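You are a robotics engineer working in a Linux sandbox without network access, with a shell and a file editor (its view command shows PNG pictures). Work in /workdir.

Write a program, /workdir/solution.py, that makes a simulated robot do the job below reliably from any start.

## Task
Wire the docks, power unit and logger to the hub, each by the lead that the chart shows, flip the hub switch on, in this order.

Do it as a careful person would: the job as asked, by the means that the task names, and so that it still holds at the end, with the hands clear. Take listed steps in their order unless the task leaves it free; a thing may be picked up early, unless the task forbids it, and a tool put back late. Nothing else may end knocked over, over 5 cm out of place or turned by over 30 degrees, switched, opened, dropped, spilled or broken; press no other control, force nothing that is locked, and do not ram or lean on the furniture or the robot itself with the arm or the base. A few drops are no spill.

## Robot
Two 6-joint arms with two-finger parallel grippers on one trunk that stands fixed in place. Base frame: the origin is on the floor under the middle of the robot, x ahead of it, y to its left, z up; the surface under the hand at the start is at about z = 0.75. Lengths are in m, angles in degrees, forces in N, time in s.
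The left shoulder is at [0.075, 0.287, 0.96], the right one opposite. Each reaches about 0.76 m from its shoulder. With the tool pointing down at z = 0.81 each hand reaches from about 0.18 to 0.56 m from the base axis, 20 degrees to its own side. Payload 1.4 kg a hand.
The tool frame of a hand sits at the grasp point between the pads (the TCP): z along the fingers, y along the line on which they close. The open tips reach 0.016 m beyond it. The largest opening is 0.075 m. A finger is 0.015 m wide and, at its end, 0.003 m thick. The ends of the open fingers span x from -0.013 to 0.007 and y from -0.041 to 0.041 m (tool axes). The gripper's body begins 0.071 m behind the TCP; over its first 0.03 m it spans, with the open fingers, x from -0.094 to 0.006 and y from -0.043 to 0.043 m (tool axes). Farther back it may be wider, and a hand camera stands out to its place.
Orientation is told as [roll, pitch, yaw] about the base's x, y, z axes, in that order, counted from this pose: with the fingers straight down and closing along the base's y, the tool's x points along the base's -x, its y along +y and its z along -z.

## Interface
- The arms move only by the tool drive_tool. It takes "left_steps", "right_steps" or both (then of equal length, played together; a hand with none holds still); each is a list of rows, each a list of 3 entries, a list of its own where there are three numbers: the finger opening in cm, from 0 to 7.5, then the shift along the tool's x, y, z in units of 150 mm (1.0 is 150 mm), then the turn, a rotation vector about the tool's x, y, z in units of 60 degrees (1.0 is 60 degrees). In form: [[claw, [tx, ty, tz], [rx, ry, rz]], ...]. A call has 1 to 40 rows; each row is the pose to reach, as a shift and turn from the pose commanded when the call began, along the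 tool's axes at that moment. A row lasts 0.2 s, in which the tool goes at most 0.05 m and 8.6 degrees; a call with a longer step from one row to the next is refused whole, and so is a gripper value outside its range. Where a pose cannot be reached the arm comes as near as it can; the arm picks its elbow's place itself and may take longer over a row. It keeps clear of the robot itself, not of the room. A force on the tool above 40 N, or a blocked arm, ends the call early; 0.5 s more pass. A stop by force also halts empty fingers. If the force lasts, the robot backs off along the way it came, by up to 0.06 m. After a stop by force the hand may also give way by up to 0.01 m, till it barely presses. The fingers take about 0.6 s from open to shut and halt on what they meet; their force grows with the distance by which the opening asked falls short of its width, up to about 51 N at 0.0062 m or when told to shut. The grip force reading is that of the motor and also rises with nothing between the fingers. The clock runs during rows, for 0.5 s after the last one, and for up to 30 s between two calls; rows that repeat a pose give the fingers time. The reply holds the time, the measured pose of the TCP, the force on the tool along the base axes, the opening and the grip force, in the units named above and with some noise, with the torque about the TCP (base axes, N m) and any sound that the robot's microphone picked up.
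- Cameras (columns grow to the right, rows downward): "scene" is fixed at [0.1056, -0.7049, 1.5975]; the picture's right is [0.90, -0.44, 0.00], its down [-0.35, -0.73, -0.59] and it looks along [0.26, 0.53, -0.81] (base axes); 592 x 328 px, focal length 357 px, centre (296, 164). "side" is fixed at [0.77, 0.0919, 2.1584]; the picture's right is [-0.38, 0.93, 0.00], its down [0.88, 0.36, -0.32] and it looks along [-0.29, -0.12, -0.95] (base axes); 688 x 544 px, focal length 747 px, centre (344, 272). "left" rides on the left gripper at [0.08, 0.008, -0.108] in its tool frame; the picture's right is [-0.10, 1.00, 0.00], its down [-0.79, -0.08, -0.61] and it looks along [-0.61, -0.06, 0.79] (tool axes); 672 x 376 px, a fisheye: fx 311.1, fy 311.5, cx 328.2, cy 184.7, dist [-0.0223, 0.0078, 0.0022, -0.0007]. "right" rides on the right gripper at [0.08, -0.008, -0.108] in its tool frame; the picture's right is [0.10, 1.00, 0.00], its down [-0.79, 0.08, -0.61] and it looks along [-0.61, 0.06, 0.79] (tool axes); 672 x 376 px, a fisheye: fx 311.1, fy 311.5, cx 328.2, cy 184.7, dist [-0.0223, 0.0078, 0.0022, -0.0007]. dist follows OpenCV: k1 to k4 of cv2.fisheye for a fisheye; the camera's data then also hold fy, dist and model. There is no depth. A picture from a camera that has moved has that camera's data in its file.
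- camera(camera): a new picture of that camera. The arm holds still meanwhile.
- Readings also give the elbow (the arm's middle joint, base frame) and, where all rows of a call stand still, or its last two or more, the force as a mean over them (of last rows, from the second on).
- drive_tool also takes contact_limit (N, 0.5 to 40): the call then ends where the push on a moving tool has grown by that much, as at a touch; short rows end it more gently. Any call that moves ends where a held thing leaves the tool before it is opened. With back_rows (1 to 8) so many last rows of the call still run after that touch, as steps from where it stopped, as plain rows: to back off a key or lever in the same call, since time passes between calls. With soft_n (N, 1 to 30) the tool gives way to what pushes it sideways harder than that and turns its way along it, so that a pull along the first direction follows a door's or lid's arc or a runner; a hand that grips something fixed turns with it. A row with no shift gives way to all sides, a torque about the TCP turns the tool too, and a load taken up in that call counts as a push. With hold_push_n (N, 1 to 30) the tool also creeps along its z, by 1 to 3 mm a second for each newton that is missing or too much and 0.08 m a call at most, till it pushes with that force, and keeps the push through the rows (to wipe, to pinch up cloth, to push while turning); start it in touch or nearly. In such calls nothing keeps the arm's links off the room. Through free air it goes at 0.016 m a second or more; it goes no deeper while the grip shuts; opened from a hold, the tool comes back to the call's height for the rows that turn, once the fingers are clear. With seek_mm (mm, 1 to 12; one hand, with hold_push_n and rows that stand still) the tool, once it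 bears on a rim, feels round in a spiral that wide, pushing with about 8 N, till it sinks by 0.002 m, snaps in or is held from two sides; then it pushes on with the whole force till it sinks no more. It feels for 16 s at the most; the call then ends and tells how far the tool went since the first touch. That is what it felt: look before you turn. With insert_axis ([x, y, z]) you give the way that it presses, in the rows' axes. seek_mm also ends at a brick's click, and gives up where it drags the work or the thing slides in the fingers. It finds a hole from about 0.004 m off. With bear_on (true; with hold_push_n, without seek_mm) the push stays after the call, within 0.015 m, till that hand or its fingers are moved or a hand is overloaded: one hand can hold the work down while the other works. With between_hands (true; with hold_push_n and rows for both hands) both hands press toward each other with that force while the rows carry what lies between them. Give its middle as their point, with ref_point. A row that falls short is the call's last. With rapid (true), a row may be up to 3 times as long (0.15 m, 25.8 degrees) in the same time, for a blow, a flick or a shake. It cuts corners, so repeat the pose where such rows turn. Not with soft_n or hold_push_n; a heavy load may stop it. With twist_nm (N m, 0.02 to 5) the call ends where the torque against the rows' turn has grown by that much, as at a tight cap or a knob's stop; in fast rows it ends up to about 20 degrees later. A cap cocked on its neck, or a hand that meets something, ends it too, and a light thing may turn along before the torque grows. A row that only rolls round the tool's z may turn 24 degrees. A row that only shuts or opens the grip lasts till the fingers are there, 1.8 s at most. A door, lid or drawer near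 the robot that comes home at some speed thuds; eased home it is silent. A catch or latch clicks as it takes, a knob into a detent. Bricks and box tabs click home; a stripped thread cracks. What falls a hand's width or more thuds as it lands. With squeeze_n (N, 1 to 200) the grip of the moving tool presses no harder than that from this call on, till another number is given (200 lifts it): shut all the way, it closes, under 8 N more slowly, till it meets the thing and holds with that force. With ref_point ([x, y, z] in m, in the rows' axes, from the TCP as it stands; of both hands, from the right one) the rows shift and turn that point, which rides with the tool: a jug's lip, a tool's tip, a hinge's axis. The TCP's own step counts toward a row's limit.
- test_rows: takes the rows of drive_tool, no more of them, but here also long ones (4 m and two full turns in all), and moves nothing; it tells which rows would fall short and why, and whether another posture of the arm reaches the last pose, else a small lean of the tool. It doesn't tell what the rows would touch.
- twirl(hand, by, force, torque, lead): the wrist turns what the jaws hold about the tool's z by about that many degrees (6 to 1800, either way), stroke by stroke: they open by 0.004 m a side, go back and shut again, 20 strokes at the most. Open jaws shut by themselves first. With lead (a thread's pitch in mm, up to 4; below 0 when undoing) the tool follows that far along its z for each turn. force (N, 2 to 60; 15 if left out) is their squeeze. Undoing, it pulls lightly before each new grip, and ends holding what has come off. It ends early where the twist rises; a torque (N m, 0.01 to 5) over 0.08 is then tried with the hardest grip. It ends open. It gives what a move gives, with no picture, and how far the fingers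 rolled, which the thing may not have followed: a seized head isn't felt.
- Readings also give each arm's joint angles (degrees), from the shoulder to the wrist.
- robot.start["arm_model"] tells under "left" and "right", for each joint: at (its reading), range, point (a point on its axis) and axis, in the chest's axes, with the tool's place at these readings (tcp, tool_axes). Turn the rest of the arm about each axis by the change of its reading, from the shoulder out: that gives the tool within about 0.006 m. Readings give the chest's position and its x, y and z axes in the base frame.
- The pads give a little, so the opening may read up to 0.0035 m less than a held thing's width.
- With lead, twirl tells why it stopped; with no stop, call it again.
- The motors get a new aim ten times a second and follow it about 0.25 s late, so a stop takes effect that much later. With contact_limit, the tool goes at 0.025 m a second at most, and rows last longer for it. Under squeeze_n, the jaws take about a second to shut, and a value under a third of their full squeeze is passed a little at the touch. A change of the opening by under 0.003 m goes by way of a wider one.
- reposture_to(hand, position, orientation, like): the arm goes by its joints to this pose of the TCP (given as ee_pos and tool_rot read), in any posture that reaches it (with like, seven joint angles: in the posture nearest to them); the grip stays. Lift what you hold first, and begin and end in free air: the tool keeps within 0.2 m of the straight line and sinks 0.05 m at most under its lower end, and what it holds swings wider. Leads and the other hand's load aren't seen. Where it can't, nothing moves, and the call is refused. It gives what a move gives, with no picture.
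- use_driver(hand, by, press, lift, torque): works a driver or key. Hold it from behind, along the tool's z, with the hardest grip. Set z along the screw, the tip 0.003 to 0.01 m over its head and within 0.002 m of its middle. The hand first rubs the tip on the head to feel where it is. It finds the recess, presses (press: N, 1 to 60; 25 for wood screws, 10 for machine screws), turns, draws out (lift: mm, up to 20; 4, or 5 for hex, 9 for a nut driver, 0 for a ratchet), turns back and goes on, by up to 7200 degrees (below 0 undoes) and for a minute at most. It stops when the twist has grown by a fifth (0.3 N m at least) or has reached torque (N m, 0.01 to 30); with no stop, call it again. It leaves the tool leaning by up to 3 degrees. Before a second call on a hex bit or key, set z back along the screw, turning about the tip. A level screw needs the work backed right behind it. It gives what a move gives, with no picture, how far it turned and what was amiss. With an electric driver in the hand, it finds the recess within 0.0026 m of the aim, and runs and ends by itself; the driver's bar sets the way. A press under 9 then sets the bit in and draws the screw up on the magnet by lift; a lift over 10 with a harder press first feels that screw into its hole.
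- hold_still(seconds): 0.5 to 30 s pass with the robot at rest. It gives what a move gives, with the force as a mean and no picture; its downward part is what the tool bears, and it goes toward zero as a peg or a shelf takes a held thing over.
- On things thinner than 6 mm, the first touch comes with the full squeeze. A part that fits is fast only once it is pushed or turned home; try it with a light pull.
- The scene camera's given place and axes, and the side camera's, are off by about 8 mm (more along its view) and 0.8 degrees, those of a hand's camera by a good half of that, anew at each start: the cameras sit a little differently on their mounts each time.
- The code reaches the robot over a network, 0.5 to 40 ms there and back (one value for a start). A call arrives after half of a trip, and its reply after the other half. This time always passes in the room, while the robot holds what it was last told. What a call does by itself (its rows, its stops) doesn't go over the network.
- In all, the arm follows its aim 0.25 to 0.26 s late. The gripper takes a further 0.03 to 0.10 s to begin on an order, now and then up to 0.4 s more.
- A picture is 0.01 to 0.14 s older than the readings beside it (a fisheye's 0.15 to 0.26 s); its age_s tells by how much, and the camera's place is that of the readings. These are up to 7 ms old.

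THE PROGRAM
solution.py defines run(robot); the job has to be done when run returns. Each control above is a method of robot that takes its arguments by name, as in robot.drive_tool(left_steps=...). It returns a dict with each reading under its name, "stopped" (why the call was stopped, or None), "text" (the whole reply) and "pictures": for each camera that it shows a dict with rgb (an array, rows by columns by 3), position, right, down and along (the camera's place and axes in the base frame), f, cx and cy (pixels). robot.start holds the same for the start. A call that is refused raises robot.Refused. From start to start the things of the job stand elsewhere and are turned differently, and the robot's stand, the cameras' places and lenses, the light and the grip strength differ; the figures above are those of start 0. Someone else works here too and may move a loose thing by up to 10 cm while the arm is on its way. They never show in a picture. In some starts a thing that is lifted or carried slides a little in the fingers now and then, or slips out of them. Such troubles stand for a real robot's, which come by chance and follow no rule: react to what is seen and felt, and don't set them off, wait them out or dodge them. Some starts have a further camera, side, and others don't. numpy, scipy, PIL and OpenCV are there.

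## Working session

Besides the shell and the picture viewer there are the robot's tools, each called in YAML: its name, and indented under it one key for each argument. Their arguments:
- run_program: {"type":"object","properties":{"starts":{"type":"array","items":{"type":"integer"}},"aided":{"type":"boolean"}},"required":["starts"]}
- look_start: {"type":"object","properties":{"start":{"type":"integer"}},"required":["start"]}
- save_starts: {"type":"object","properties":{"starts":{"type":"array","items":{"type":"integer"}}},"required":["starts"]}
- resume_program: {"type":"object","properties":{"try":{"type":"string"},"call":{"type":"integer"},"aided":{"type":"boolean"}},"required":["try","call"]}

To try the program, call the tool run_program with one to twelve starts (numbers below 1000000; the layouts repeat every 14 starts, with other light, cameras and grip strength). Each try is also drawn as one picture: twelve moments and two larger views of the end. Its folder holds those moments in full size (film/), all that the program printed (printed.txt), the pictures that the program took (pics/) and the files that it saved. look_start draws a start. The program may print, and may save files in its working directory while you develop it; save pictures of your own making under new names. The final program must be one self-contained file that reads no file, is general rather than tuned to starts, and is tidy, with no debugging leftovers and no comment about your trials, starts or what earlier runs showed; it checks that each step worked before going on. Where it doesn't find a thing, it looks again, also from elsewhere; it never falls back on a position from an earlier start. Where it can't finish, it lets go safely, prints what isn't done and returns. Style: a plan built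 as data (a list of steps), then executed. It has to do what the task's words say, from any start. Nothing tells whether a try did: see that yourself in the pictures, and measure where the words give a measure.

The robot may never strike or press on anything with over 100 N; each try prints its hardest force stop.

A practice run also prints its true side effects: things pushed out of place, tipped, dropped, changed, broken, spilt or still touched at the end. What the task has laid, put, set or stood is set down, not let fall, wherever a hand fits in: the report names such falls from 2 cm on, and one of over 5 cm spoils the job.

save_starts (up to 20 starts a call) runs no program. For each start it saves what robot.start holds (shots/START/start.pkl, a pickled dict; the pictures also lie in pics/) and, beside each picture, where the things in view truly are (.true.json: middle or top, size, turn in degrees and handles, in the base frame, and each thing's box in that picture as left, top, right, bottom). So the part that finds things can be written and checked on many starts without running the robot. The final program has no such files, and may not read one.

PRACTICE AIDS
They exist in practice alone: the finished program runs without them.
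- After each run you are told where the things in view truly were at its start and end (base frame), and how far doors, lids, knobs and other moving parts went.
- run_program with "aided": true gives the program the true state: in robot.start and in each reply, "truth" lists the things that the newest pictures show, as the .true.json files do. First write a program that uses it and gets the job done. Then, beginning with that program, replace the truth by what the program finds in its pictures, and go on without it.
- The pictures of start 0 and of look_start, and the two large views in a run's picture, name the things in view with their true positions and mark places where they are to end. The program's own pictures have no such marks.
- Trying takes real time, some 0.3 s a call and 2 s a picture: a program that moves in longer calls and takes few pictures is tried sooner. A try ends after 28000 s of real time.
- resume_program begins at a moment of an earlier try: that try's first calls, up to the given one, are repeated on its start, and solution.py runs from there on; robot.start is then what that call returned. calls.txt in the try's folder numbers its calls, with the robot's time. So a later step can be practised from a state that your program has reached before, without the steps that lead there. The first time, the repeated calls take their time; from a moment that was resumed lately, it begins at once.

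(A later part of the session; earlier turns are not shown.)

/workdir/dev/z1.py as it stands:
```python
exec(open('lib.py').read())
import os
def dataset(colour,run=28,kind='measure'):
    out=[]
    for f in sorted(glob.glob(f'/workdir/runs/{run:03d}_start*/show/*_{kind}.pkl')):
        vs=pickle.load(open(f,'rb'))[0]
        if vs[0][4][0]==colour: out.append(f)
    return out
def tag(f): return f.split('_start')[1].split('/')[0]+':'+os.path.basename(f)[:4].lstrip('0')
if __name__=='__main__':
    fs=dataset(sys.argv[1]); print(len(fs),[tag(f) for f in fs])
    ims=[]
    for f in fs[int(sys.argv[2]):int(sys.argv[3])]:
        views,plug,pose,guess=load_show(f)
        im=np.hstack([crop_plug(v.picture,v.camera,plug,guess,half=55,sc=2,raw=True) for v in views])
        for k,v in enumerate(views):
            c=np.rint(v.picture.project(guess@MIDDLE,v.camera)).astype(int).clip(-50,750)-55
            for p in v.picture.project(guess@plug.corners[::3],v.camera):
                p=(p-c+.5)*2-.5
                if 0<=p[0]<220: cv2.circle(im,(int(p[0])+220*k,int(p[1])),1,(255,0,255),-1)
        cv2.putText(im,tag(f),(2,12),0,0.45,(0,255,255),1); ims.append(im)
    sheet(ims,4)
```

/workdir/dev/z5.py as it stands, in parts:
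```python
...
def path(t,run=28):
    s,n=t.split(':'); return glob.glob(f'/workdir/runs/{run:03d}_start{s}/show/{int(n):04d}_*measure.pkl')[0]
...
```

```bash
cd /workdir; cat src/g_job.py
```

```text
# ---------------------------------------------------------------- the job

LEARNING_POSES = [(-0.09, 0.06, 0.18, 0, 12), (-0.04, 0.12, 0.13, -20, 10), (-0.05, 0.1, 0.1, 0, 30),
                  (-0.03, 0.05, 0.09, -40, 35), (0, 0.1, 0.1, -70, 25), (-0.02, 0.05, 0.1, 20, 35),
                  (-0.12, 0.05, 0.12, -10, 15)]
FLEX = 0.00035  # how far the arm yields unseen for each newton that it presses with
FEELERS = 0.001 * np.array([[0, 0, 0], [0, 0, 0], [0, 1, 0], [0, -1, 0], [1, 0, 0], [-1, 0, 0]])
PAD_GIVE = 0.001
LEAST_FILL = {**dict.fromkeys(PAINT, 0.2), "white": -0.3}


def from_above(sights):
    return -6 * sights[:, 2]


def pinched(plug, pose, gap):
    """Where the pads bring a plug that was at this pose in the hand, and which of its axes they close along."""
    misfit = np.abs(gap + PAD_GIVE - plug.size)
    if misfit.min() > 0.0018:
        raise Trouble(f"the fingers are {1000 * gap:.1f} mm apart, which is no side of the plug")
    side, along = misfit.argmin(), unit(pose.z * [1, 0, 1])
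    across = np.copysign(1, pose.R[1, side]) * Y
    return Pose.from_axes(pose @ MIDDLE * [1, 0, 1] + BODY / 2 * along, np.cross(across, along) if side else across, along), side


class Job:
    """The steps of the plan. seated holds, for each socket that is done, its load and the plug's pose."""

    def __init__(self, robot):
        self.rig, self.planner = Rig(robot), None
        self.arms, self.seated, self.arches = self.rig.arms, {}, {}

    def calibrate(self):
        """Lets each hand find the devices from many sides, which tells where the hand truly is."""
        for arm in self.arms.values():
            arm.rest()
        for hand, arm in self.arms.items():
            side, pictures = SIDE[hand], []
            arm.model.terms[18:21] = arm.other.model.terms[18:21]
            for x, y, z, yaw, lean in LEARNING_POSES:
                arm.travel(Pose([x, side * y, z], tool_axes(side * yaw, lean)))
                pictures.append(arm.look())
                note(hand, pictures[-1].quality, tw(pictures[-1].pose.minus(pictures[-1].guess)))  #D
            for y in (0.05, 0.3):
                arm.travel(arm.viewpoint(np.array([-0.16, side * y, 0]), 0.3, from_above, alone=True)[1])
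                pictures.append(arm.look())
            if len(arm.model.sightings) < 4:
                raise Trouble(f"the {hand} camera did not find the devices")
            arm.model.learn_tips(pictures, arm.gap)
            note(hand, len(arm.model.sightings), mm(arm.model.terms[:3]), np.degrees(arm.model.terms[3:12]).round(1), mm(arm.model.terms[18:21]))  #D
            arm.opening = 0.025
            arm.rest()
        self.planner = Planner(self.rig)

    def look_at(self, target, distance, liking):
        options = [(*arm.viewpoint(target, distance, liking, alone=True), arm) for arm in self.arms.values()]
        _, tool, arm = min(options, key=lambda option: option[0] + 0.5 * option[2].resting)
        if tool is None:
            raise Trouble("no hand can get a view of that place")
        arm.other.rest()
        arm.travel(tool)
        return arm.look()

    def find(self, load):
        """Looks for the loose plug, first where it is expected; returns its pose and two pictures of it."""
        rejected = [[9, 9, 9]]

        def allowed(spots):
            near = not load.fast or norm(spots - load.far) < CORD + 0.04
            return (near & (np.abs(spots[..., 0] + 0.06) < 0.27) & (np.abs(spots[..., 1]) < FENCE)
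                    & (box_distance(spots, self.rig.boxes[self.rig.boxes[:, 5] > 0.01]) > 0.002)
                    & (ball_distance(spots[..., :2], np.array(rejected)[:, :2], 0.015) > 0))

        places = [spot for spot in SURVEY if not load.fast or norm(spot - load.far) < CORD + 0.05]
        for spot in [load.spot, *sorted(places, key=lambda spot: norm(spot - load.spot))]:
            above = self.above = self.look_at(spot, 0.3, from_above)
            found = search_plugs(load.plug, load.colour, [above], allowed, 4)
            note('search', load.colour, mm(spot), above.quality, [(round(s), mm(p @ MIDDLE).round().tolist()) for s, p in found])  #D
            for score, pose in found[:2]:
                if score > (8 if load.colour == "white" else 20):
                    pose, pictures = self.inspect(load, pose, above, allowed)
                    if pictures:
                        return pose, pictures
                    rejected.append(pose @ MIDDLE)
        raise Trouble(f"the {load.colour} lead's {load.plug.name} plug was not found")

    def trace(self, load, pose, pictures):
        """Notes the course of a lead that stands in a socket and has its loose plug at this pose."""
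        if load.fast:
            self.rig.lead = trace_lead(slack_lead(pose @ CORD_END, -pose.z, load.far, Z), load.colour, pictures)[3:]

    def inspect(self, load, pose, above, allowed):
        """Takes a close look at what may be the plug. Returns its pose, and two pictures if it is."""
        ray, pictures = unit(pose @ MIDDLE - above.pose.p), [above]
        kinds = (USB_A, USB_C) if load.colour in DOCK_Y and not load.fast else (load.plug,)
        pose = pose.shifted(ray * max((pose @ MIDDLE)[2] - 0.015, 0) / max(-ray[2], 0.3))
        self.trace(load, pose, pictures)

        def framed(picture):
            return picture.sees(picture.project(pose @ (1.3 * load.plug.corners)), norm(pose.p - picture.pose.p)).mean() > 0.9

        def aslant(sights):
            apart = sum(np.minimum(degrees_between(sights, pose.p - picture.pose.p), 40) / 12 for picture in pictures)
            steep = np.minimum(-sights[:, 2], 0.65 if pictures else 1)
            return apart + 5 * steep - 1.5 * np.abs(sights @ pose.z) - np.maximum(sights[:, 1], 0)

        def along_ray(spots):
            return allowed(spots) & (norm(np.cross(spots - above.pose.p, ray)) < 0.025)

        for _ in range(3):
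            pictures = [picture for picture in pictures if framed(picture)][-1:]
            pictures.append(self.look_at(pose @ MIDDLE, 0.2, aslant))
            starts = [pose] + [pose for _, pose in search_plugs(load.plug, load.colour, pictures, along_ray, 1)]
            views = [View(picture, load.colour, starts[-1] @ MIDDLE) for picture in pictures]
            fits = [(*fit_plug(plug, views, start, [0.002, 0.002, 0.002, 8, 8, 20], resting(plug), 12, 150), plug)
                    for plug in kinds for start in (*starts, starts[-1] @ END_FOR_END)]
            pose, _, plug = max(fits, key=lambda fit: fit[1])
            fill = [view.agreement(plug, pose)[0] for view in views]
            note('inspect', plug.name, desc(pose), [round(f[1]) for f in fits], np.round([view.agreement(plug, pose) for view in views], 2).tolist(), pictures[-1].quality)  #D
            show('inspect', views, plug, pose, starts[-1])  #D
            if fill[-1] < LEAST_FILL[load.colour] and framed(pictures[-1]):
                break
            if sum(map(framed, pictures)) == 2 and fill[0] > LEAST_FILL[load.colour] - 0.4:
                return pose, pictures if plug is load.plug else None
        return pose, None

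    def pick(self, load):
        plug = load.plug
        pose, pictures = self.find(load)
        load.follow(pose)
        self.trace(load, pose, [self.above, *pictures])
        move = self.planner.plan(load, pose, pictures=pictures)
        arm, tool = move["arm"], move["tool"]
        arm.other.rest()
        arm.opening, grip = move["opening"], pose.inv() @ tool
        arm.travel(tool.backed(STAND_OFF))
        arm.failures.append((arm.model.joints(tool), 25))
        views = [View(picture, load.colour, pose @ MIDDLE, slack=slack)
                 for picture, slack in zip([*pictures, arm.look()], (0.0015, 0.001, 0.0003))]
        pose = fit_plug(plug, views, pose, [0.0015, 0.0015, 0.0015, 4, 4, 8], resting(plug))[0]
        note('pregrasp', desc(pose), np.round(views[-1].agreement(plug, pose), 2), 'grip slant', degrees_between(grip.z, Z).round(), mm(grip @ PAD), mm(arm.opening))  #D
        show('pregrasp', views, plug, pose, pose)  #D
        if views[-1].agreement(plug, pose)[0] < LEAST_FILL[load.colour] - 0.5:
            raise Trouble(f"the {load.colour} plug is no longer where it was")
        tool = above_table(pose @ grip, arm.opening)
        arm.settle(tool.backed(0.015), 0.0015, tries=3)
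        arm.settle(tool.backed(0.004), 0.0015, 0.5, tries=1)
        if (tool @ FINGERTIP)[2] < 0.008:
            arm.drive([arm.pressing(tool.backed(-0.002), FINGERTIP, -force * Z) + arm.sag for force in (0, 1, 2)])
        else:
            arm.settle(tool, shake=0.5, tries=1)
        note('at grasp', tw(arm.pose.minus(tool)))  #D
        gap = arm.grip(0)
        note('gap', mm(gap))  #D
        load.pose, arm.load = pinched(plug, tool.inv() @ pose, gap)[0], load
        arm.failures.pop()
        arm.slide(tool.backed(STAND_OFF))

    def measure(self, arm):
        """Finds how the plug sits in the hand, by both hands' cameras, and returns their pictures."""
        load, pictures = arm.load, [arm.look(), arm.other.look()]
        guess, side = pinched(load.plug, load.pose, arm.gap)
        views = [View(picture, load.colour, guess @ MIDDLE, pictures[0].tool, slack)
                 for picture, slack in zip(pictures, (0.0003, 0.001))]
        loose, fits = np.arange(3) != side, []
        for scale in (1, 3, 3):
            spread = np.concatenate([np.where(loose, 0.0015 * scale, 0.0004), np.where(loose, 1.5, 6 * scale)])
            fits.append(fit_plug(load.plug, views, guess, spread))
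        pose = max(fits, key=lambda fit: fit[1])[0]
        agreement = np.array([view.agreement(load.plug, pose) for view in views])
        note('measure', arm.hand, mm(arm.gap), mm(pose @ MIDDLE - load.pose @ MIDDLE), np.degrees(pose.minus(load.pose)[3:]).round(1), 'slant', degrees_between(pose.z, Z).round(), [round(f[1]) for f in fits], agreement.round(2).tolist(), [p.quality for p in pictures], *[mm(p.pose.p - p.guess.p) for p in pictures])  #D
        show('measure', views, load.plug, pose, guess)  #D
        load.pose = pose
        return pictures

    def hand_over(self, giver, step):
        load, taker, grips = giver.load, giver.other, step["grips"]
        plug, width = load.plug, float(grip_gap(load.plug, grips[0]))
        tool = step["place"] @ load.pose.inv()
        if giver.nearness(giver.model.joints(tool)) > 1 + giver.nearness(giver.model.joints(tool), alone=True):
            taker.rest()
        giver.travel(tool)
        taker.opening = width + PLAY
        taker.travel((giver.pose @ load.pose @ grips[step["station"]]).backed(STAND_OFF))
        own, seen = self.measure(giver)
        pose = own.tool @ load.pose
        views = [View(picture, load.colour, pose @ MIDDLE, slack=slack) for picture, slack in ((own, 0.001), (seen, 0.0001))]
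        pose = fit_plug(plug, views, pose, [0.001, 0.001, 0.001, 1, 1, 1])[0]
        costs = squeeze(hands_apart(plug, load.pose.inv(), grips)) + step["onward"]
        note('handover', costs.round(1), step['station'])  #D
        if not costs.min() < 25:
            raise Trouble("there is no room on the plug for the other hand")
        grip = grips[costs.argmin()]
        tool = taker.pose @ seen.tool.inv() @ pose @ grip
        taker.failures.append((taker.model.joints(tool), 25))
        taker.settle(tool.backed(0.025), 0.0012, tries=3)
        taker.settle(tool, 0.001, 0.5, tries=2)
        glance(self.rig, 'meet')  #D
        taken = pinched(plug, grip.inv(), taker.grip(0))[0]
        note('taken', mm(taker.gap), tw(taker.pose.minus(tool)))  #D
        taker.failures.pop()
        leaving = giver.pose.backed(STAND_OFF)
        load.pose, giver.load, taker.load = taken, None, load
        giver.grip(giver.gap + PLAY)
        giver.slide(leaving)

    def insert(self, arm, seat):
        load, watcher = arm.load, arm.other
        plug, length = load.plug, load.plug.tip[2]

        def tool_at(height, carried):
            return seat.shifted((length + height) * Z) @ carried.inv()

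        def sideways(sights):
            return 4 * np.minimum(np.abs(sights @ arm.pose.y), 0.8) - 4 * np.maximum(-sights[:, 2] - 0.6, 0)

        descent = arm.model.joints(tool_at(np.array([[0.05], [0]]), load.pose))
        if (arm.nearness(descent) - arm.nearness(descent, alone=True)).max() > 1:
            watcher.rest()
        arm.travel(tool_at(0.045, load.pose))
        arm.settle(tool_at(0.012, load.pose), tries=1)
        cost, tool = watcher.viewpoint(seat.p + (length + 0.01) * Z, 0.225, sideways, alone=False)
        note('watch', round(cost, 1))  #D
        if tool is None:
            raise Trouble("the other hand cannot get a view of the socket")
        watcher.travel(tool)
        glance(self.rig, 'hover')  #D
        for feeler in FEELERS:
            for _ in range(3):
                before, own = load.pose, self.measure(arm)[0]
                carried = arm.pose.inv() @ own.tool @ load.pose
                point = carried @ plug.tip
                if before.angle_to(load.pose) < 5:
                    break
                if self.planner.seatings(arm, load, Pose.join([load.pose.inv()]), np.zeros(1))[0] > 12:
                    raise Trouble(f"the {load.colour} plug has turned in the fingers")
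                arm.settle(tool_at(0.012, carried), point=point, tries=1)
            arm.settle(tool_at(0.003, carried).shifted(feeler), 0.0007, point=point)
            way = [arm.pressing(tool_at(-depth, carried).shifted(feeler), point, -force * Z) + arm.sag
                   for depth, force in ((0, 0), (0.002, 0), (0.003, 1), (0.004, 2), (0.005, 4), (0.006, 6))]
            said = arm.drive(way, pressing=True)
            note('press', mm(arm.pose @ point - seat.p), 'snap' in said, arm.reading('force'))  #D
            for force, pressed in ((10, 6), (14, 10), (18, 14), (22, 18)):
                if "snap" in said or "blocked" in said or seat.p[2] - (arm.pose @ point)[2] < 0.0012 + FLEX * pressed:
                    break
                said = arm.drive([arm.pressing(tool_at(-length, carried), point, -force * Z) + arm.sag] * 2, pressing=True)
                note('home', force, mm(arm.pose @ point - seat.p), 'snap' in said, arm.reading('force'))  #D
            if "snap" in said:
                return self.let_go(arm, seat)
            keep = load.pose; self.measure(arm); load.pose = keep  #D
            arm.drive([way[1], way[0]])
            arm.settle(tool_at(0.008, carried), point=point, tries=1)
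        arm.failures.append((arm.q, 25))
        raise Trouble(f"the {load.colour} plug did not go into the socket {load.socket}")

    def let_go(self, arm, seat):
        load = arm.load
        load.follow(seat)
        self.seated[load.socket], arm.load = (load, seat), None
        self.note_obstacles()
        arm.drive([arm.q + arm.sag] * 2)
        leaving = arm.pose.backed(STAND_OFF)
        arm.grip(arm.gap + 0.01)
        arm.slide(leaving)
        show('seated', [View(a.look(), load.colour, seat.p) for a in (arm, arm.other)], load.plug, seat, seat)  #D
        glance(self.rig, 'done')  #D

    def note_obstacles(self):
        rig, plugs = self.rig, self.seated.values()
        rig.boxes = np.vstack([FIXTURES] + [[*seat.p[:2] - load.plug.size / 2, 0, *seat.p[:2] + load.plug.size / 2, seat.p[2] - CORD_END[2]]
                                            for load, seat in plugs])
        rig.paints = FIXTURE_PAINT + [[load.colour] for load, _ in plugs]
        rig.cords = np.vstack([NOWHERE, *self.arches.values()])

    def lay_down(self, arm):
        """Sets the plug down on the table in front of the hub."""
        load, count = arm.load, 3000
        tools = Pose(RANDOM.uniform([-0.17, -0.3, 0], [-0.09, 0.3, 0], (count, 3)),
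                     tool_axes(RANDOM.uniform(-180, 180, count), RANDOM.uniform(-35, 50, count)))
        tools = above_table(tools.shifted((0.003 - (tools @ load.pose @ load.plug.corners)[..., 2].min(1))[:, None] * Z), arm.gap)
        plugs = tools @ load.pose
        costs = (self.planner.hold_cost_near(arm, tools, arm.gap + PLAY) + load.strain(plugs.shifted(0.04 * Z))
                 + 3 * np.abs(plugs.z[:, 2]) + 2 * dot(plugs.z, unit(load.far - plugs.p)) + 5 * norm(tools.p - arm.pose.p))
        tool = tools[costs.argmin()]
        arm.other.rest()
        arm.travel(tool.backed(STAND_OFF))
        arm.slide(tool)
        arm.load = None
        arm.grip(arm.gap + PLAY)
        arm.slide(tool.backed(STAND_OFF))

    @property
    def holder(self):
        return next((arm for arm in self.arms.values() if arm.load), None)

    def get_clear(self):
        """After trouble: opens the empty hands, and takes both away from what they are near."""
        for arm in sorted(self.arms.values(), key=lambda arm: arm.load is not None):
            if arm.load and arm.grip(0) < 0.001:
                arm.load = None
            if not arm.load and arm.opening < arm.gap + 0.005:
                arm.grip(min(max(arm.gap + PLAY, 0.02), OPEN))
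            ways = [arm.pose.backed(0.05), arm.pose.shifted(0.04 * Z), arm.pose.backed(0.02)][bool(arm.load):]
            for way in ways if arm.nearness(arm.q) > 3 else []:
                with suppress(Trouble):
                    if arm.model.room(way) > 1:
                        arm.slide(way)
                        break

    def plug_in(self, colour, plug, socket):
        """Brings one end of a lead into its socket, trying again after trouble."""
        load, troubles, held = Load(self.rig, colour, plug, socket), 0, 0
        for first, seat in self.seated.values():
            if first.colour == colour:
                load.spot, load.far, load.fast = first.far * [1, 1, 0], seat @ CORD_END, True
        for arm in self.arms.values():
            arm.failures.clear()
        while socket not in self.seated and troubles < 12:
            try:
                if self.holder and held > 6:
                    self.lay_down(self.holder)
                if not self.holder:
                    held = 0
                    self.pick(load)
                held += 1
                move = self.planner.plan(load, self.holder.pose @ load.pose, self.holder)
                if move["passes"]:
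                    self.hand_over(self.holder, move["passes"][0])
                else:
                    self.insert(self.holder, move["seat"])
                troubles += held == 7
            except Trouble as trouble:
                note('TROUBLE', trouble)  #D
                glance(self.rig, 'trouble')  #D
                troubles, held = troubles + 1, held + 1
                self.get_clear()
        if socket not in self.seated:
            raise Trouble(f"the {colour} plug did not get into the socket {socket}")
        if load.fast:
            self.arches[colour], self.rig.lead = self.rig.lead[::2], NOWHERE
            self.note_obstacles()


PLAN = [
    ("calibrate",),
    ("plug_in", "yellow", USB_A, "2"), ("plug_in", "yellow", USB_C, "yellow dock"),
    ("plug_in", "green", USB_A, "3"), ("plug_in", "green", USB_C, "green dock"),
    ("plug_in", "red", USB_A, "1"), ("plug_in", "red", USB_C, "red dock"),
    ("plug_in", "blue", USB_A, "4"), ("plug_in", "blue", USB_C, "blue dock"),
    ("plug_in", "black", BARREL, "POWER"), ("plug_in", "black", BARREL, "power unit"),
    ("plug_in", "white", USB_B, "DATA"), ("plug_in", "white", USB_B, "logger"),
]


def run(robot):
    job = Job(robot)
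    for step, *arguments in PLAN:
        getattr(job, step)(*arguments)
```

```bash
cd /workdir; ls runs/028_start0 | head -30; ls dev; cat dev/lib.py dev/ed.py dev/z4.py dev/z5.py; cd dev; python3 sm.py 28
```

```text
calls.txt
film
film.png
glance
log.pkl
notes.txt
pics
printed.txt
show
solution.py
state_10_792.pkl
state_11_916.pkl
state_12_1248.pkl
state_1_63.pkl
state_2_128.pkl
state_3_220.pkl
state_4_295.pkl
state_5_370.pkl
state_6_424.pkl
state_7_508.pkl
state_8_564.pkl
state_9_692.pkl
_all.py
base.py
e1.py
e2.py
e3.py
ed.py
fit.py
full.py
hovers.pkl
kin.py
lib.py
mask_left.npy
mask_right.npy
mk.sh
mont.py
n.sh
ortho.py
orthos.pkl
p1.py
p2.py
p3.py
pick.py
pk.py
sh.py
sm.py
state0.pkl
state1.pkl
state2.pkl
state3.pkl
state4.pkl
t1.py
t10.py
t2.py
t3.py
t4.py
t5.py
t6.py
t7.py
t8.py
t9.py
tips.pkl
u1.py
u2.py
u3.py
u4.py
u5.py
u6.py
u7.py
u8.py
u9.py
v1.py
v10.py
v2.py
v3.py
v4.py
v5.py
v6.py
v7.py
v8.py
v9.py
w1.py
x1.py
x2.py
x3.py
x4.py
xc.py
y1.py
y2.py
y3.py
y4.py
y5.py
y6.py
y7.py
z1.py
z2.py
z3.py
z4.py
z5.py
z6.py
z7.py
zoom.py
import glob,sys,pickle
_src=''.join(open(f).read() for f in sorted(glob.glob('/workdir/src/[a-z]_*.py')))+open('/workdir/src/dbg.py').read()
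open('/workdir/dev/_all.py','w').write(_src); exec(compile(_src,'/workdir/dev/_all.py','exec'))
def rundir(n,s='*'): return glob.glob(f'/workdir/runs/{n:03d}_start{s}')[0]
def runlog(n,s='*'):
    with open(rundir(n,s)+'/log.pkl','rb') as f:
        while True:
            try: yield pickle.load(f)
            except EOFError: return
def sheet(ims,cols,name='a'):
    H=max(i.shape[0] for i in ims); W=max(i.shape[1] for i in ims)
    ims=[cv2.copyMakeBorder(i,0,H-i.shape[0],0,W-i.shape[1],0) for i in ims]
    while len(ims)%cols: ims.append(np.zeros_like(ims[0]))
    cv2.imwrite('/workdir/view/'+name+'.png',np.vstack([np.hstack(ims[k:k+cols]) for k in range(0,len(ims),cols)]))
def note(*a): print(*a)
def load_show(f):
    vs,name,pose,guess=pickle.load(open(f,'rb')); views=[]
    for data,pp,depth,behind,(colour,place,origin,slack) in vs:
        p=Picture(data); p.pose=Pose(*pp); p.depth=depth.astype(np.float32); p.behind[colour]=behind
        views.append(View(p,colour,place,Pose(*origin),slack))
    return views,PLUGS[name],Pose(*pose),Pose(*guess)
def sub(f,a,b):
    f='/workdir/src/'+f; s=open(f).read(); assert s.count(a)==1,(f,a,s.count(a)); open(f,'w').write(s.replace(a,b))
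def between(f,a,b,new):
    f='/workdir/src/'+f; s=open(f).read(); assert s.count(a)==1,(f,a,s.count(a)); i=s.index(a); j=s.index(b,i+1) if b else len(s); open(f,'w').write(s[:i]+new+s[j:])
exec(open('lib.py').read())
import os
def qmul(a,b):
    return np.r_[a[3]*b[:3]+b[3]*a[:3]+np.cross(a[:3],b[:3]),a[3]*b[3]-a[:3]@b[:3]]
def qinv(a): return a*[-1,-1,-1,1]
def qax(ax,d): return np.r_[np.asarray(ax)*np.sin(np.radians(d)/2),np.cos(np.radians(d)/2)]
def qtool(hand,q):
    s=SIDE[hand]; Q=np.array([0,0,0,1.])
    for ax,a in ((-s*Z,q[0]),(Y,q[1]+q[2]-90+q[3]),(s*Z,q[4]-90),(-s*X,q[5])): Q=qmul(Q,qax(ax,a))
    return Q
def qmin(a,b): return unit(np.r_[np.cross(a,b),1+a@b])
def transport(far,p,z):
    t=unit((p-far)*[1,1,0]); return qmul(qmin(t,z),qmin(Z,t))
ims=[]
for s in (0,1,2,4,6,7):
    d=rundir(28,s); st=pickle.load(open(glob.glob(d+'/state_1_*')[0],'rb'))
    foot={h:Rotation.from_rotvec(st['arms'][h][0][21:]).as_quat() for h in HANDS}
    J={};cur={}
    for n,name,a,r in runlog(28,s):
        for h in HANDS:
            if h+'_ee_pos' in r: cur[h]=joints_for(h,Pose(r[h+'_ee_pos'],Rotation.from_euler('xyz',r[h+'_tool_rot'],degrees=True).as_matrix()@DOWN))[0]
        J[n]=dict(cur)
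    QT=lambda h,n:qmul(foot[h],qtool(h,J[n][h]))
    for l in open(d+'/notes.txt'):
        m=re.match(r'\[(\d+) (\d+)s\] (.*)',l)
        if not m: continue
        n,t,x=m.groups(); n=int(n)
        if x.startswith('====='): k=int(x.split()[1]); second=k%2==0 and k>0; sock=PLAN[k][3] if k else None; far=SOCKETS[PLAN[k-1][3]] if second else None; hist=[]
        elif not second: continue
        elif x.startswith('pregrasp'): P=Pose(*pickle.load(open(glob.glob(f'{d}/show/{n:04d}_*pregrasp.pkl')[0],'rb'))[2])
        elif x.startswith('plan'): hand=x.split()[1]
        elif x.startswith('gap'):
            Q0=transport(far,P.p,P.z); G=qmul(qinv(QT(hand,n)),Q0); holder=hand; hist=['G',round(degrees_between((P.p-far)*[1,1,0],P.z))]
        elif x.startswith('taken'):
            Q=qmul(QT(holder,n),G); holder=OTHER[holder]; G=qmul(qinv(QT(holder,n)),Q); hist.append('H')
        elif x.startswith('watch'):
            Q=qmul(QT(holder,n),G); z=Rotation.from_quat(Q).apply(Z)
            R=qmul(qinv(transport(far,SOCKETS[sock],z)),Q); tau=np.degrees(2*np.arctan2(R[2],R[3]))
            print(s,n,sock,hist,'tau',round(tau),end=' | '); hist=[]
            f=glob.glob(f'{d}/glance/{n+3:04d}_hover.png')+glob.glob(f'{d}/glance/{n+4:04d}_hover.png')+glob.glob(f'{d}/glance/{n+5:04d}_hover.png')
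    print()
exec(open('z1.py').read().split("if __name__")[0])
GOOD='0:947 0:969 0:1019 0:1068 0:1111 0:1197 0:1223 1:2156 1:2182 1:2230 1:2254 1:2300 1:2326 1:2383 1:2409 2:2116 2:2142 2:2235 2:2294 4:1505 4:1529 4:1575 4:1659 6:1640 6:1758 6:1813 7:1802 7:1877'.split()
def path(t,run=28):
    s,n=t.split(':'); return glob.glob(f'/workdir/runs/{run:03d}_start{s}/show/{int(n):04d}_*measure.pkl')[0]
def relike(v,like,weight):
    p=v.picture; covered=cv2.resize((p.depth<v.distance+0.01).astype(np.uint8),p.log.shape[1::-1],interpolation=cv2.INTER_NEAREST)>0
    v.like=(like*~covered).astype(np.float32); v.weight=weight
    amounts=np.dstack([v.like,~covered,np.ones_like(like)]); v.sums=(np.cumsum(amounts,1)-amounts/2).astype(np.float32)
def grey(v,plug,guess,mode):
    p=v.picture; t=hues(p.log)
    px=p.project(guess@(RANDOM.uniform(-.4,.4,(200,3))*[*plug.size,BODY]+MIDDLE),v.camera); ok=p.sees(px,v.distance+0.01)
    ref=np.median(p.sample(px[ok] if ok.sum()>10 else px,t),0)
    g=norm(np.concatenate([cv2.Sobel(p.log,-1,1,0),cv2.Sobel(p.log,-1,0,1)],-1))/8
    d=t-ref
    if mode=='g': return -0.5*np.clip(np.maximum(g/0.12-0.4,norm(d[...,:2])/0.2-0.7),0,1)
    if mode=='l': return -0.5*np.clip(np.maximum(np.abs(d[...,2])/0.25-0.5,norm(d[...,:2])/0.2-0.7),0,1)
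    if mode=='p': return 0.15-0.65*np.clip(np.maximum(np.abs(d[...,2])/0.25-0.4,norm(d[...,:2])/0.2-0.6),0,1)
    if mode=='0': return 0*g
if __name__=='__main__':
  data=[load_show(path(t)) for t in GOOD]
  for mode,w in (('0',0),('g',0.1),('l',0.1),('p',0.1),('l',0.05)):
    out=[];ims=[]
    for t,(views,plug,_,guess) in zip(GOOD,data):
        side=int(abs(guess.y[1])>0.7); loose=np.arange(3)!=side
        for v in views: relike(v,grey(v,plug,guess,mode),w)
        fits=[fit_plug(plug,views,guess,np.concatenate([np.where(loose,0.0015*s,0.0004),np.where(loose,1.5,5*s)])) for s in (1,3)]
        out.append([norm(fits[0][0]@plug.tip-guess@plug.tip)*1000,fits[0][0].angle_to(guess),norm(fits[1][0]@plug.tip-fits[0][0]@plug.tip)*1000,fits[1][1]-fits[0][1]])
        im=np.hstack([crop_plug(v.picture,v.camera,plug,fits[0][0]) for v in views]); cv2.putText(im,t,(2,12),0,0.45,(0,255,255),1); ims.append(im)
    out=np.array(out); print(mode,w); [print('  ',np.round(o).astype(int)) for o in out.T]; sheet(ims,4,f'w{mode}{w}')
028_start0
   2:yellow USB-C@128 siG[gap 146]siGHph!h
   7:blue USB-A@508 sisiGp!h
   8:blue USB-C@564 siiGHH[turned 632][gap 653]ph!h
   9:black barrel@692 siG[turned 727]HHp!h
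   10:black barrel@792 siG[turned 821]HHpph!h
   11:white USB-B@916 siiGH[turned 969][noroom 978][noplan 981]siG[gap 1031]H[turned 1068][noplan 1071]siG[gap 1123][gap 1146][noroom 1155][noplan 1158]siiGH[turned 1223][noroom 1232] FAILED
028_start1
   2:yellow USB-C@128 siGH[turned 178]HHph!h
   4:green USB-C@291 siG[noway 320]Hphhphhphhphhphhphh[miss 477]p!h
   5:red USB-A@510 siG[turned 543]HHph!h
   6:red USB-C@620 sssiG[gap 650]siG[gap 677]siGHpph!h
   7:blue USB-A@771 siG[noway 796][noway 802]HHp!h
   8:blue USB-C@873 siG[noroom 901]H[noway 928][noway 934]siG[gap 966]siGH<pop>pphphphphph[miss 1137][turned 1149][gap 1170]siiiiG[gap 1213]siGHHpph!h
   9:black barrel@1338 siG[turned 1371]HH[turned 1425]Hsiii[FORCE 1474]siG[gap 1499]siG[turned 1535]HHph!h
   10:black barrel@1614 siiiiiissiiiiG[FORCE 1673][FORCE 1680][FORCE 1687][gap 1700]siiG[gap 1729]sii[noplan 1743]siiiiG[gap 1773]siiiiiisiiiiiisiiiiisiisiiiisiiiiisiiiiii[lost 1905]si[noway 1917]siiiiiisiiiiiisi[moved 1971]siiisiG[gap 2010]siiiiiisiiiiiisiiissiG[noroom 2104] FAILED
   11:white USB-B@2120 siiiGH[turned 2182][noplan 2185][noplan 2188]siGH[turned 2254][noplan 2257][noplan 2260]siGH[turned 2326][noplan 2329][noplan 2332]siisiGH[turned 2409][noplan 2412][noplan 2415] FAILED
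028_start2
   2:yellow USB-C@131 siG[gap 153]siGHphhphhphhphhphhphh[miss 344]phhhphhphhphhphhphh[miss 494]HHsiiisiiiissiGHph!h
   4:green USB-C@701 si[noway 712]siG[gap 734]siGH<pop>pph!h
   6:red USB-C@888 siiG[noway 920][noway 926][noway 932][noway 938]siGHH[turned 1023][FORCE 1036]phhphhhphhphhphhphh[miss 1184]siG[gap 1216]siG[noway 1250][noway 1256][noway 1262][noway 1268] FAILED
   7:blue USB-A@1282 siG[noway 1305][noway 1311][noway 1317][noway 1323]siG[slip 1355]siGHphhhph!h
   8:blue USB-C@1458 siGHH[turned 1533]HHppppph!h
   9:black barrel@1674 siiiiiisiiGHph!h
   10:black barrel@1779 siiG[turned 1815][noway 1819][noway 1824][noway 1827][noway 1832][noway 1838][noway 1842]siG[obstr 1884][noplan 1887][noplan 1890][noplan 1893]si[obstr 1915] FAILED
   11:white USB-B@1922 siiiG[gap 1948]siii[obstr 1967]siii[obstr 1986]siG[gap 2009]siG[gap 2034]siiG[gap 2062]siG[gap 2087]siGHph!h
   12:white USB-B@2165 siiiiiisi[obstr 2202]siG[noroom 2235][noroom 2246][noplan 2249][noplan 2252]siG[noroom 2294][gap 2317][gap 2342][noroom 2353]siG[noroom 2397][noplan 2400][noplan 2403] FAILED
028_start4
   2:yellow USB-C@128 siiG[noplan 153][noplan 156][noplan 159][noplan 162]siG[noway 199][noway 205][noway 211][noway 217]siG[noway 250][noway 256][noway 262][noway 268] FAILED
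   5:red USB-A@414 siG[gap 434]siG[gap 453]siGH[turned 510]HHpppppph!h
   6:red USB-C@661 siGHpph!h
   7:blue USB-A@752 siGpppph!h
   8:blue USB-C@848 siiG[gap 869]siG[gap 890]siGHH[turned 962]HH[turned 1008]siGHpppppp[miss 1168]pppppph!h
   9:black barrel@1281 siG[turned 1313][noplan 1316][noplan 1319][noplan 1322]siGp!h
   10:black barrel@1390 siG[noway 1419][noway 1425]Hp!h
   11:white USB-B@1475 siGH[turned 1529][noplan 1532][noplan 1535]siG[noroom 1575][noroom 1584]H[turned 1619]siG[noroom 1659][noplan 1662][noplan 1665][noplan 1668]siG[noroom 1706][noplan 1709] FAILED
028_start6
   2:yellow USB-C@134 siiG[noroom 163]H[noway 190][noway 196]siG[gap 226]siGHph!h
   3:green USB-A@300 siGphhhhphh!h
   6:red USB-C@507 siiG[noroom 536][noplan 539][noplan 542][noplan 545]siG[noway 584][noway 590][noway 596][noway 602]siGHph!h
   8:blue USB-C@737 siG[gap 775]H[noway 806][noway 812][noway 820]siGH[turned 880]phhphhhphh[turned 960]HHsiG[noroom 1042]H[noway 1069][noway 1075]siG[gap 1111]siG[gap 1134] FAILED
   9:black barrel@1143 siiiiiisiiiiiisiGp!h
   10:black barrel@1239 siG[noway 1266][turned 1278]HH[noway 1330]siiGphhhphhhh[turned 1434][noroom 1443][noplan 1446][noplan 1449]siG[gap 1481]siiiiisiiiisi[noway 1528]siG[noway 1559]ph!h
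   11:white USB-B@1598 siisiiGHH[turned 1685][noplan 1688][noplan 1691]siG[gap 1725]siG[noroom 1758][noroom 1767][noplan 1770][noplan 1773]siG[noroom 1813]H[obstr 1844][noroom 1853]siGH[turned 1921] FAILED FAILED
028_start7
   2:yellow USB-C@131 si[noway 142]siG[noplan 163][noplan 166][noplan 169][noplan 172]siG[noplan 200][noplan 203][noplan 206][noplan 209]siG[noplan 239][noplan 242][noplan 245] FAILED
   5:red USB-A@385 siG[turned 416]HHpph!h
   6:red USB-C@505 siGHH[turned 570]HH[noway 614]siGHph!h
   7:blue USB-A@689 siG[noway 712][noway 718][noway 724][noway 730]siGHHph!h
   8:blue USB-C@830 siiGHHph!h
   10:black barrel@969 [noway 974]siiiiiisiii[noway 1015][noway 1021]siiiiiisiiiiiisiiiiiisiiisiiiissiiii[lost 1144]siiiiiisiii[noplan 1184]siiiiisiiiiiisiiisiiisiiiiiisiiiisiiii[lost 1309]siiiiiisiiiiiisiiiissiiisi[noway 1401]siiiiiisiiisiiiiissiiiiiisisii[lost 1504]s[noway 1515]siiiiisiiiiiisssiiiisiiiiiisiiiiii[lost 1624]siiiiiis[noway 1654]siiiiii
   11:white USB-B@1778 siG[noroom 1802]H[noroom 1836][noplan 1839]siG[noroom 1877][noplan 1880][noplan 1883][noplan 1886]siG[noroom 1924][noplan 1927][noplan 1930][noplan 1933]siG[noroom 1973] FAILED
```

View /workdir/start0/pics/000_side.png

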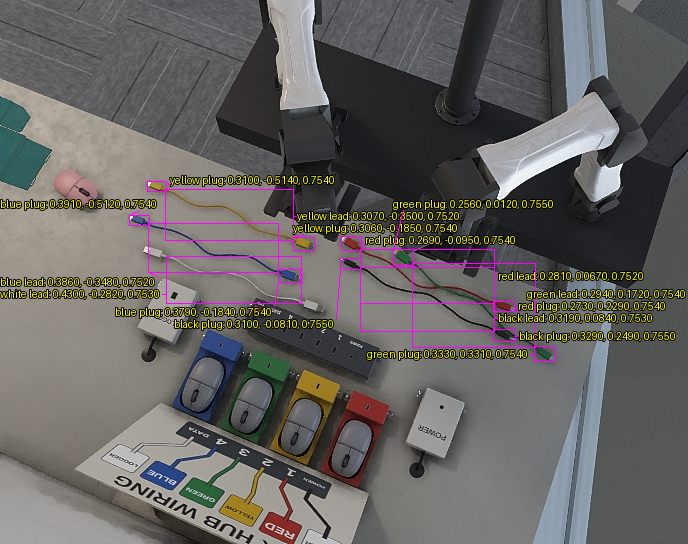

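```bash
cd /workdir/dev; cat sh.py full.py n.sh; ls ../runs/028_start7/glance | sed -n 1,200p | tr '\n' ' ' | cut -c1-1500; echo; ls ../runs/028_start7/film; cat ../runs/028_start7/printed.txt | head -30
```

```text
# sh.py rundir kind from to : montage of show/glance/pics
import sys,glob,cv2,numpy as np,os,pickle
d=glob.glob('/workdir/runs/'+sys.argv[1])[0]; kind=sys.argv[2]; lo,hi=(int(sys.argv[3]),int(sys.argv[4])) if len(sys.argv)>4 else (0,9999)
pat=sys.argv[5] if len(sys.argv)>5 else ''
ims=[]
if kind=='pics':
    with open(d+'/log.pkl','rb') as f:
        while True:
            try: n,name,a,r=pickle.load(f)
            except EOFError: break
            if name=='camera' and lo<=n<=hi and pat in a['camera']:
                im=r['pictures'][a['camera']]['rgb'][...,::-1].copy(); cv2.putText(im,f"{n} {a['camera']}",(2,14),0,0.5,(0,255,255),1); ims.append(im)
else: ims=[cv2.imread(f) for f in sorted(glob.glob(f'{d}/{kind}/*{pat}*.png')) if lo<=int(os.path.basename(f)[:4])<=hi]
W=1780 if kind=='glance' else 1350; rows=[[]]
for im in ims:
    if sum(i.shape[1] for i in rows[-1])+im.shape[1]>W: rows.append([])
    rows[-1].append(im)
out=[]
for r in rows:
    H=max(i.shape[0] for i in r); r=np.hstack([cv2.copyMakeBorder(i,0,H-i.shape[0],0,0,0) for i in r]); out.append(cv2.copyMakeBorder(r,0,2,0,W-r.shape[1],0))
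cv2.imwrite('/workdir/view/a.png',np.vstack(out)); print(len(ims))
import sys,glob,cv2,numpy as np,os,pickle
# full.py run start:n[:view] ... : whole pictures of shows
ims=[]
for a in sys.argv[2:]:
    s,n,*k=a.split(':')
    f=sorted(glob.glob(f'/workdir/runs/{int(sys.argv[1]):03d}_start{s}/show/{int(n):04d}_*.pkl'))[0]
    vs=pickle.load(open(f,'rb'))[0]
    for v in ([vs[int(k[0])]] if k else vs):
        im=np.ascontiguousarray(v[0]['rgb'][::-1,::-1,::-1]); im=np.clip(255*(im/255.)**0.75,0,255).astype(np.uint8); cv2.putText(im,a,(2,14),0,0.5,(0,255,255),1); ims.append(im)
while len(ims)%2: ims.append(0*ims[0])
cv2.imwrite('/workdir/view/a.png',np.vstack([np.hstack(ims[k:k+2]) for k in range(0,len(ims),2)]))
#!/bin/bash
# n.sh run start from to [exclude]
awk -v a=$3 -v b=$4 '{n=substr($1,2)+0} n>=a&&n<=b' /workdir/runs/$(printf %03d $1)_start$2/notes.txt | sed -E 's/^\[([0-9]+) [0-9]+s\]/\1/; s/  +/ /g; s/\(([-0-9.]+)\)/\1/g' | grep -Ev "${5:-settle|zzzz}" | cut -c1-${6:-190}
0097_meet.png 0110_hover.png 0130_done.png 0143_trouble.png 0164_trouble.png 0167_trouble.png 0170_trouble.png 0173_trouble.png 0201_trouble.png 0204_trouble.png 0207_trouble.png 0210_trouble.png 0240_trouble.png 0243_trouble.png 0246_trouble.png 0249_failed.png 0287_hover.png 0311_done.png 0349_meet.png 0360_hover.png 0384_done.png 0414_hover.png 0417_trouble.png 0434_meet.png 0453_meet.png 0464_hover.png 0504_done.png 0540_meet.png 0557_meet.png 0568_hover.png 0571_trouble.png 0586_meet.png 0603_meet.png 0615_trouble.png 0657_meet.png 0670_hover.png 0688_done.png 0713_trouble.png 0719_trouble.png 0725_trouble.png 0731_trouble.png 0771_meet.png 0792_meet.png 0805_hover.png 0829_done.png 0870_meet.png 0887_meet.png 0898_hover.png 0918_done.png 0946_hover.png 0968_done.png 0975_trouble.png 1016_trouble.png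 1022_trouble.png 1145_trouble.png 1185_trouble.png 1310_trouble.png 1402_trouble.png 1505_trouble.png 1516_trouble.png 1625_trouble.png 1655_trouble.png 1772_trouble.png 1775_failed.png 1803_trouble.png 1824_meet.png 1837_trouble.png 1840_trouble.png 1878_trouble.png 1881_trouble.png 1884_trouble.png 1887_trouble.png 1925_trouble.png 1928_trouble.png 1931_trouble.png 1934_trouble.png 1974_trouble.png 1977_failed.png 

00_0s.png
01_326s.png
02_724s.png
03_913s.png
04_1190s.png
05_1539s.png
06_1811s.png
07_2152s.png
08_2288s.png
09_2347s.png
10_2354s.png
11_2424s.png
failed at 2 the yellow plug did not get into the socket yellow dock
failed at 10 the black plug did not get into the socket power unit
failed at 11 the white plug did not get into the socket DATA
calls 1989 time 2566 cpu 466 MB 493
```

```bash
cd /workdir/dev; cat > gl.py <<'E'
# gl.py run start:n ... : glances (the last one at or before n), cropped and enlarged
import sys,glob,cv2,numpy as np,os
ims=[]
for a in sys.argv[2:]:
    s,n=a.split(':')
    fs=[f for f in sorted(glob.glob(f'/workdir/runs/{int(sys.argv[1]):03d}_start{s}/glance/*.png')) if int(os.path.basename(f)[:4])<=int(n)]
    im=cv2.imread(fs[-1]); im=np.clip(255*(im/255.)**0.75,0,255).astype(np.uint8)
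    im=cv2.resize(im[20:320,130:500],None,fx=1.6,fy=1.6,interpolation=cv2.INTER_CUBIC); cv2.putText(im,s+':'+os.path.basename(fs[-1])[:-4],(2,14),0,0.5,(0,255,255),1); ims.append(im)
while len(ims)%3: ims.append(0*ims[0])
cv2.imwrite('/workdir/view/a.png',np.vstack([np.hstack(ims[k:k+3]) for k in range(0,len(ims),3)]))
E
python3 gl.py 28 7:918 7:946 7:968 7:1145 1:1614 1:1905; ./n.sh 28 7 918 1000 'settle|travel'
```

```text
919 ===== 9 plug_in black barrel POWER
924 search black [-160. 0. 0.] (57, 0.79) [(49, [-150.0, 237.0, 5.0]), (49, [-140.0, 232.0, 6.0]), (44, [-285.0, 146.0, 6.0]), (32, [135.0, -270.0, 5.0])]
927 inspect barrel [-146.5 235.5 5.6] yaw 67.0 dip -0.4 roll -0.4 [165, 167, 139] [[0.95, 0.65], [0.98, 0.64]] (15, 0.79)
927 plan right 0 4.5 start 3.1 seat 1.4 0
930 pregrasp [-146.5 234.7 5.7] yaw 67.0 dip -0.5 roll -0.4 [0.95 0.61] grip slant 64.0 [ 2.8 6.3 -18.3] 35.7
936 at grasp [-0.2 -0.1 0.5]mm [-0. 0. -0.1]deg
937 gap 9.7
939 plan right 0 2.6 start 0.5 seat 2.1 0
943 watch -2.4
948 measure right 9.7 [ 3.2 -0.1 1.5] [ 0.6 0.3 -1. ] slant 61.0 [65, 68, 67] [[-0.8, 0.65], [-0.01, 0.69]] [(34, 0.49), (37, 0.7)] [0. 0. 0.] [ 0.4 0.5 -0.1]
956 press [-0.4 0.5 -5.7] False [1.6, 2.5, 5.7]
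958 home 10 [-1.6 1.9 -9. ] False [-1.2, 0.1, 10.1]
960 robot: heard: snap
960 home 14 [ -2.9 2.4 -14.5] True [-0.3, 0.5, 12.5]
969 ===== 10 plug_in black barrel power unit
972 test: right hand would fall short: row 24, 25, 26, 27 (row 24: joint 6 at its end (1 is at the shoulder); short by 0.002 m and 132.0 degrees; another posture of the a
973 test: right hand would fall short: row 24, 25, 26, 27 (row 24: joint 6 at its end (1 is at the shoulder); short by 0.003 m and 131.0 degrees; another posture of the a
974 test: right hand would fall short: row 24, 25, 26, 27 (row 24: joint 6 at its end (1 is at the shoulder); short by 0.006 m and 131.0 degrees; another posture of the a
974 TROUBLE the right arm has no free way
980 search black [113.5 125.3 0. ] (16, 0.62) [(47, [72.0, 170.0, 107.0]), (45, [53.0, 171.0, 106.0]), (33, [98.0, 231.0, 5.0]), (27, [-286.0, 160.0, 5.0])]
985 inspect barrel [ 90.6 193.9 70.8] yaw -73.9 dip 13.4 roll -3.9 [43, 43, 35] [[0.8, 0.37], [-0.44, 0.5]] (24, 0.49)
988 inspect barrel [ 75.2 232. 5.5] yaw 96.5 dip -0.3 roll -0.0 [-9, 11, 11] [[0.0, 0.44], [0.0, 0.0]] (42, 0.65)
991 inspect barrel [ 76.4 239.6 5.4] yaw 91.4 dip -0.3 roll 0.0 [1, -2] [[-0.06, 0.26]] (9, 1.0)
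994 inspect barrel [ 71.9 170.4 107.3] yaw -75.9 dip 21.7 roll 1.5 [-43, 47, 45] [[0.76, 0.39], [0.0, 0.0]] (14, 0.93)
997 inspect barrel [ 56.9 232.3 5.4] yaw -88.5 dip 0.3 roll -0.0 [10, 33, 38] [[0.87, 0.4], [0.62, 0.33]] (23, 0.82)
1000 inspect barrel [ 32.4 239.7 32. ] yaw -82.9 dip -31.4 roll 1.0 [4, 23, 20] [[0.44, 0.44]] (10, 1.0)
```

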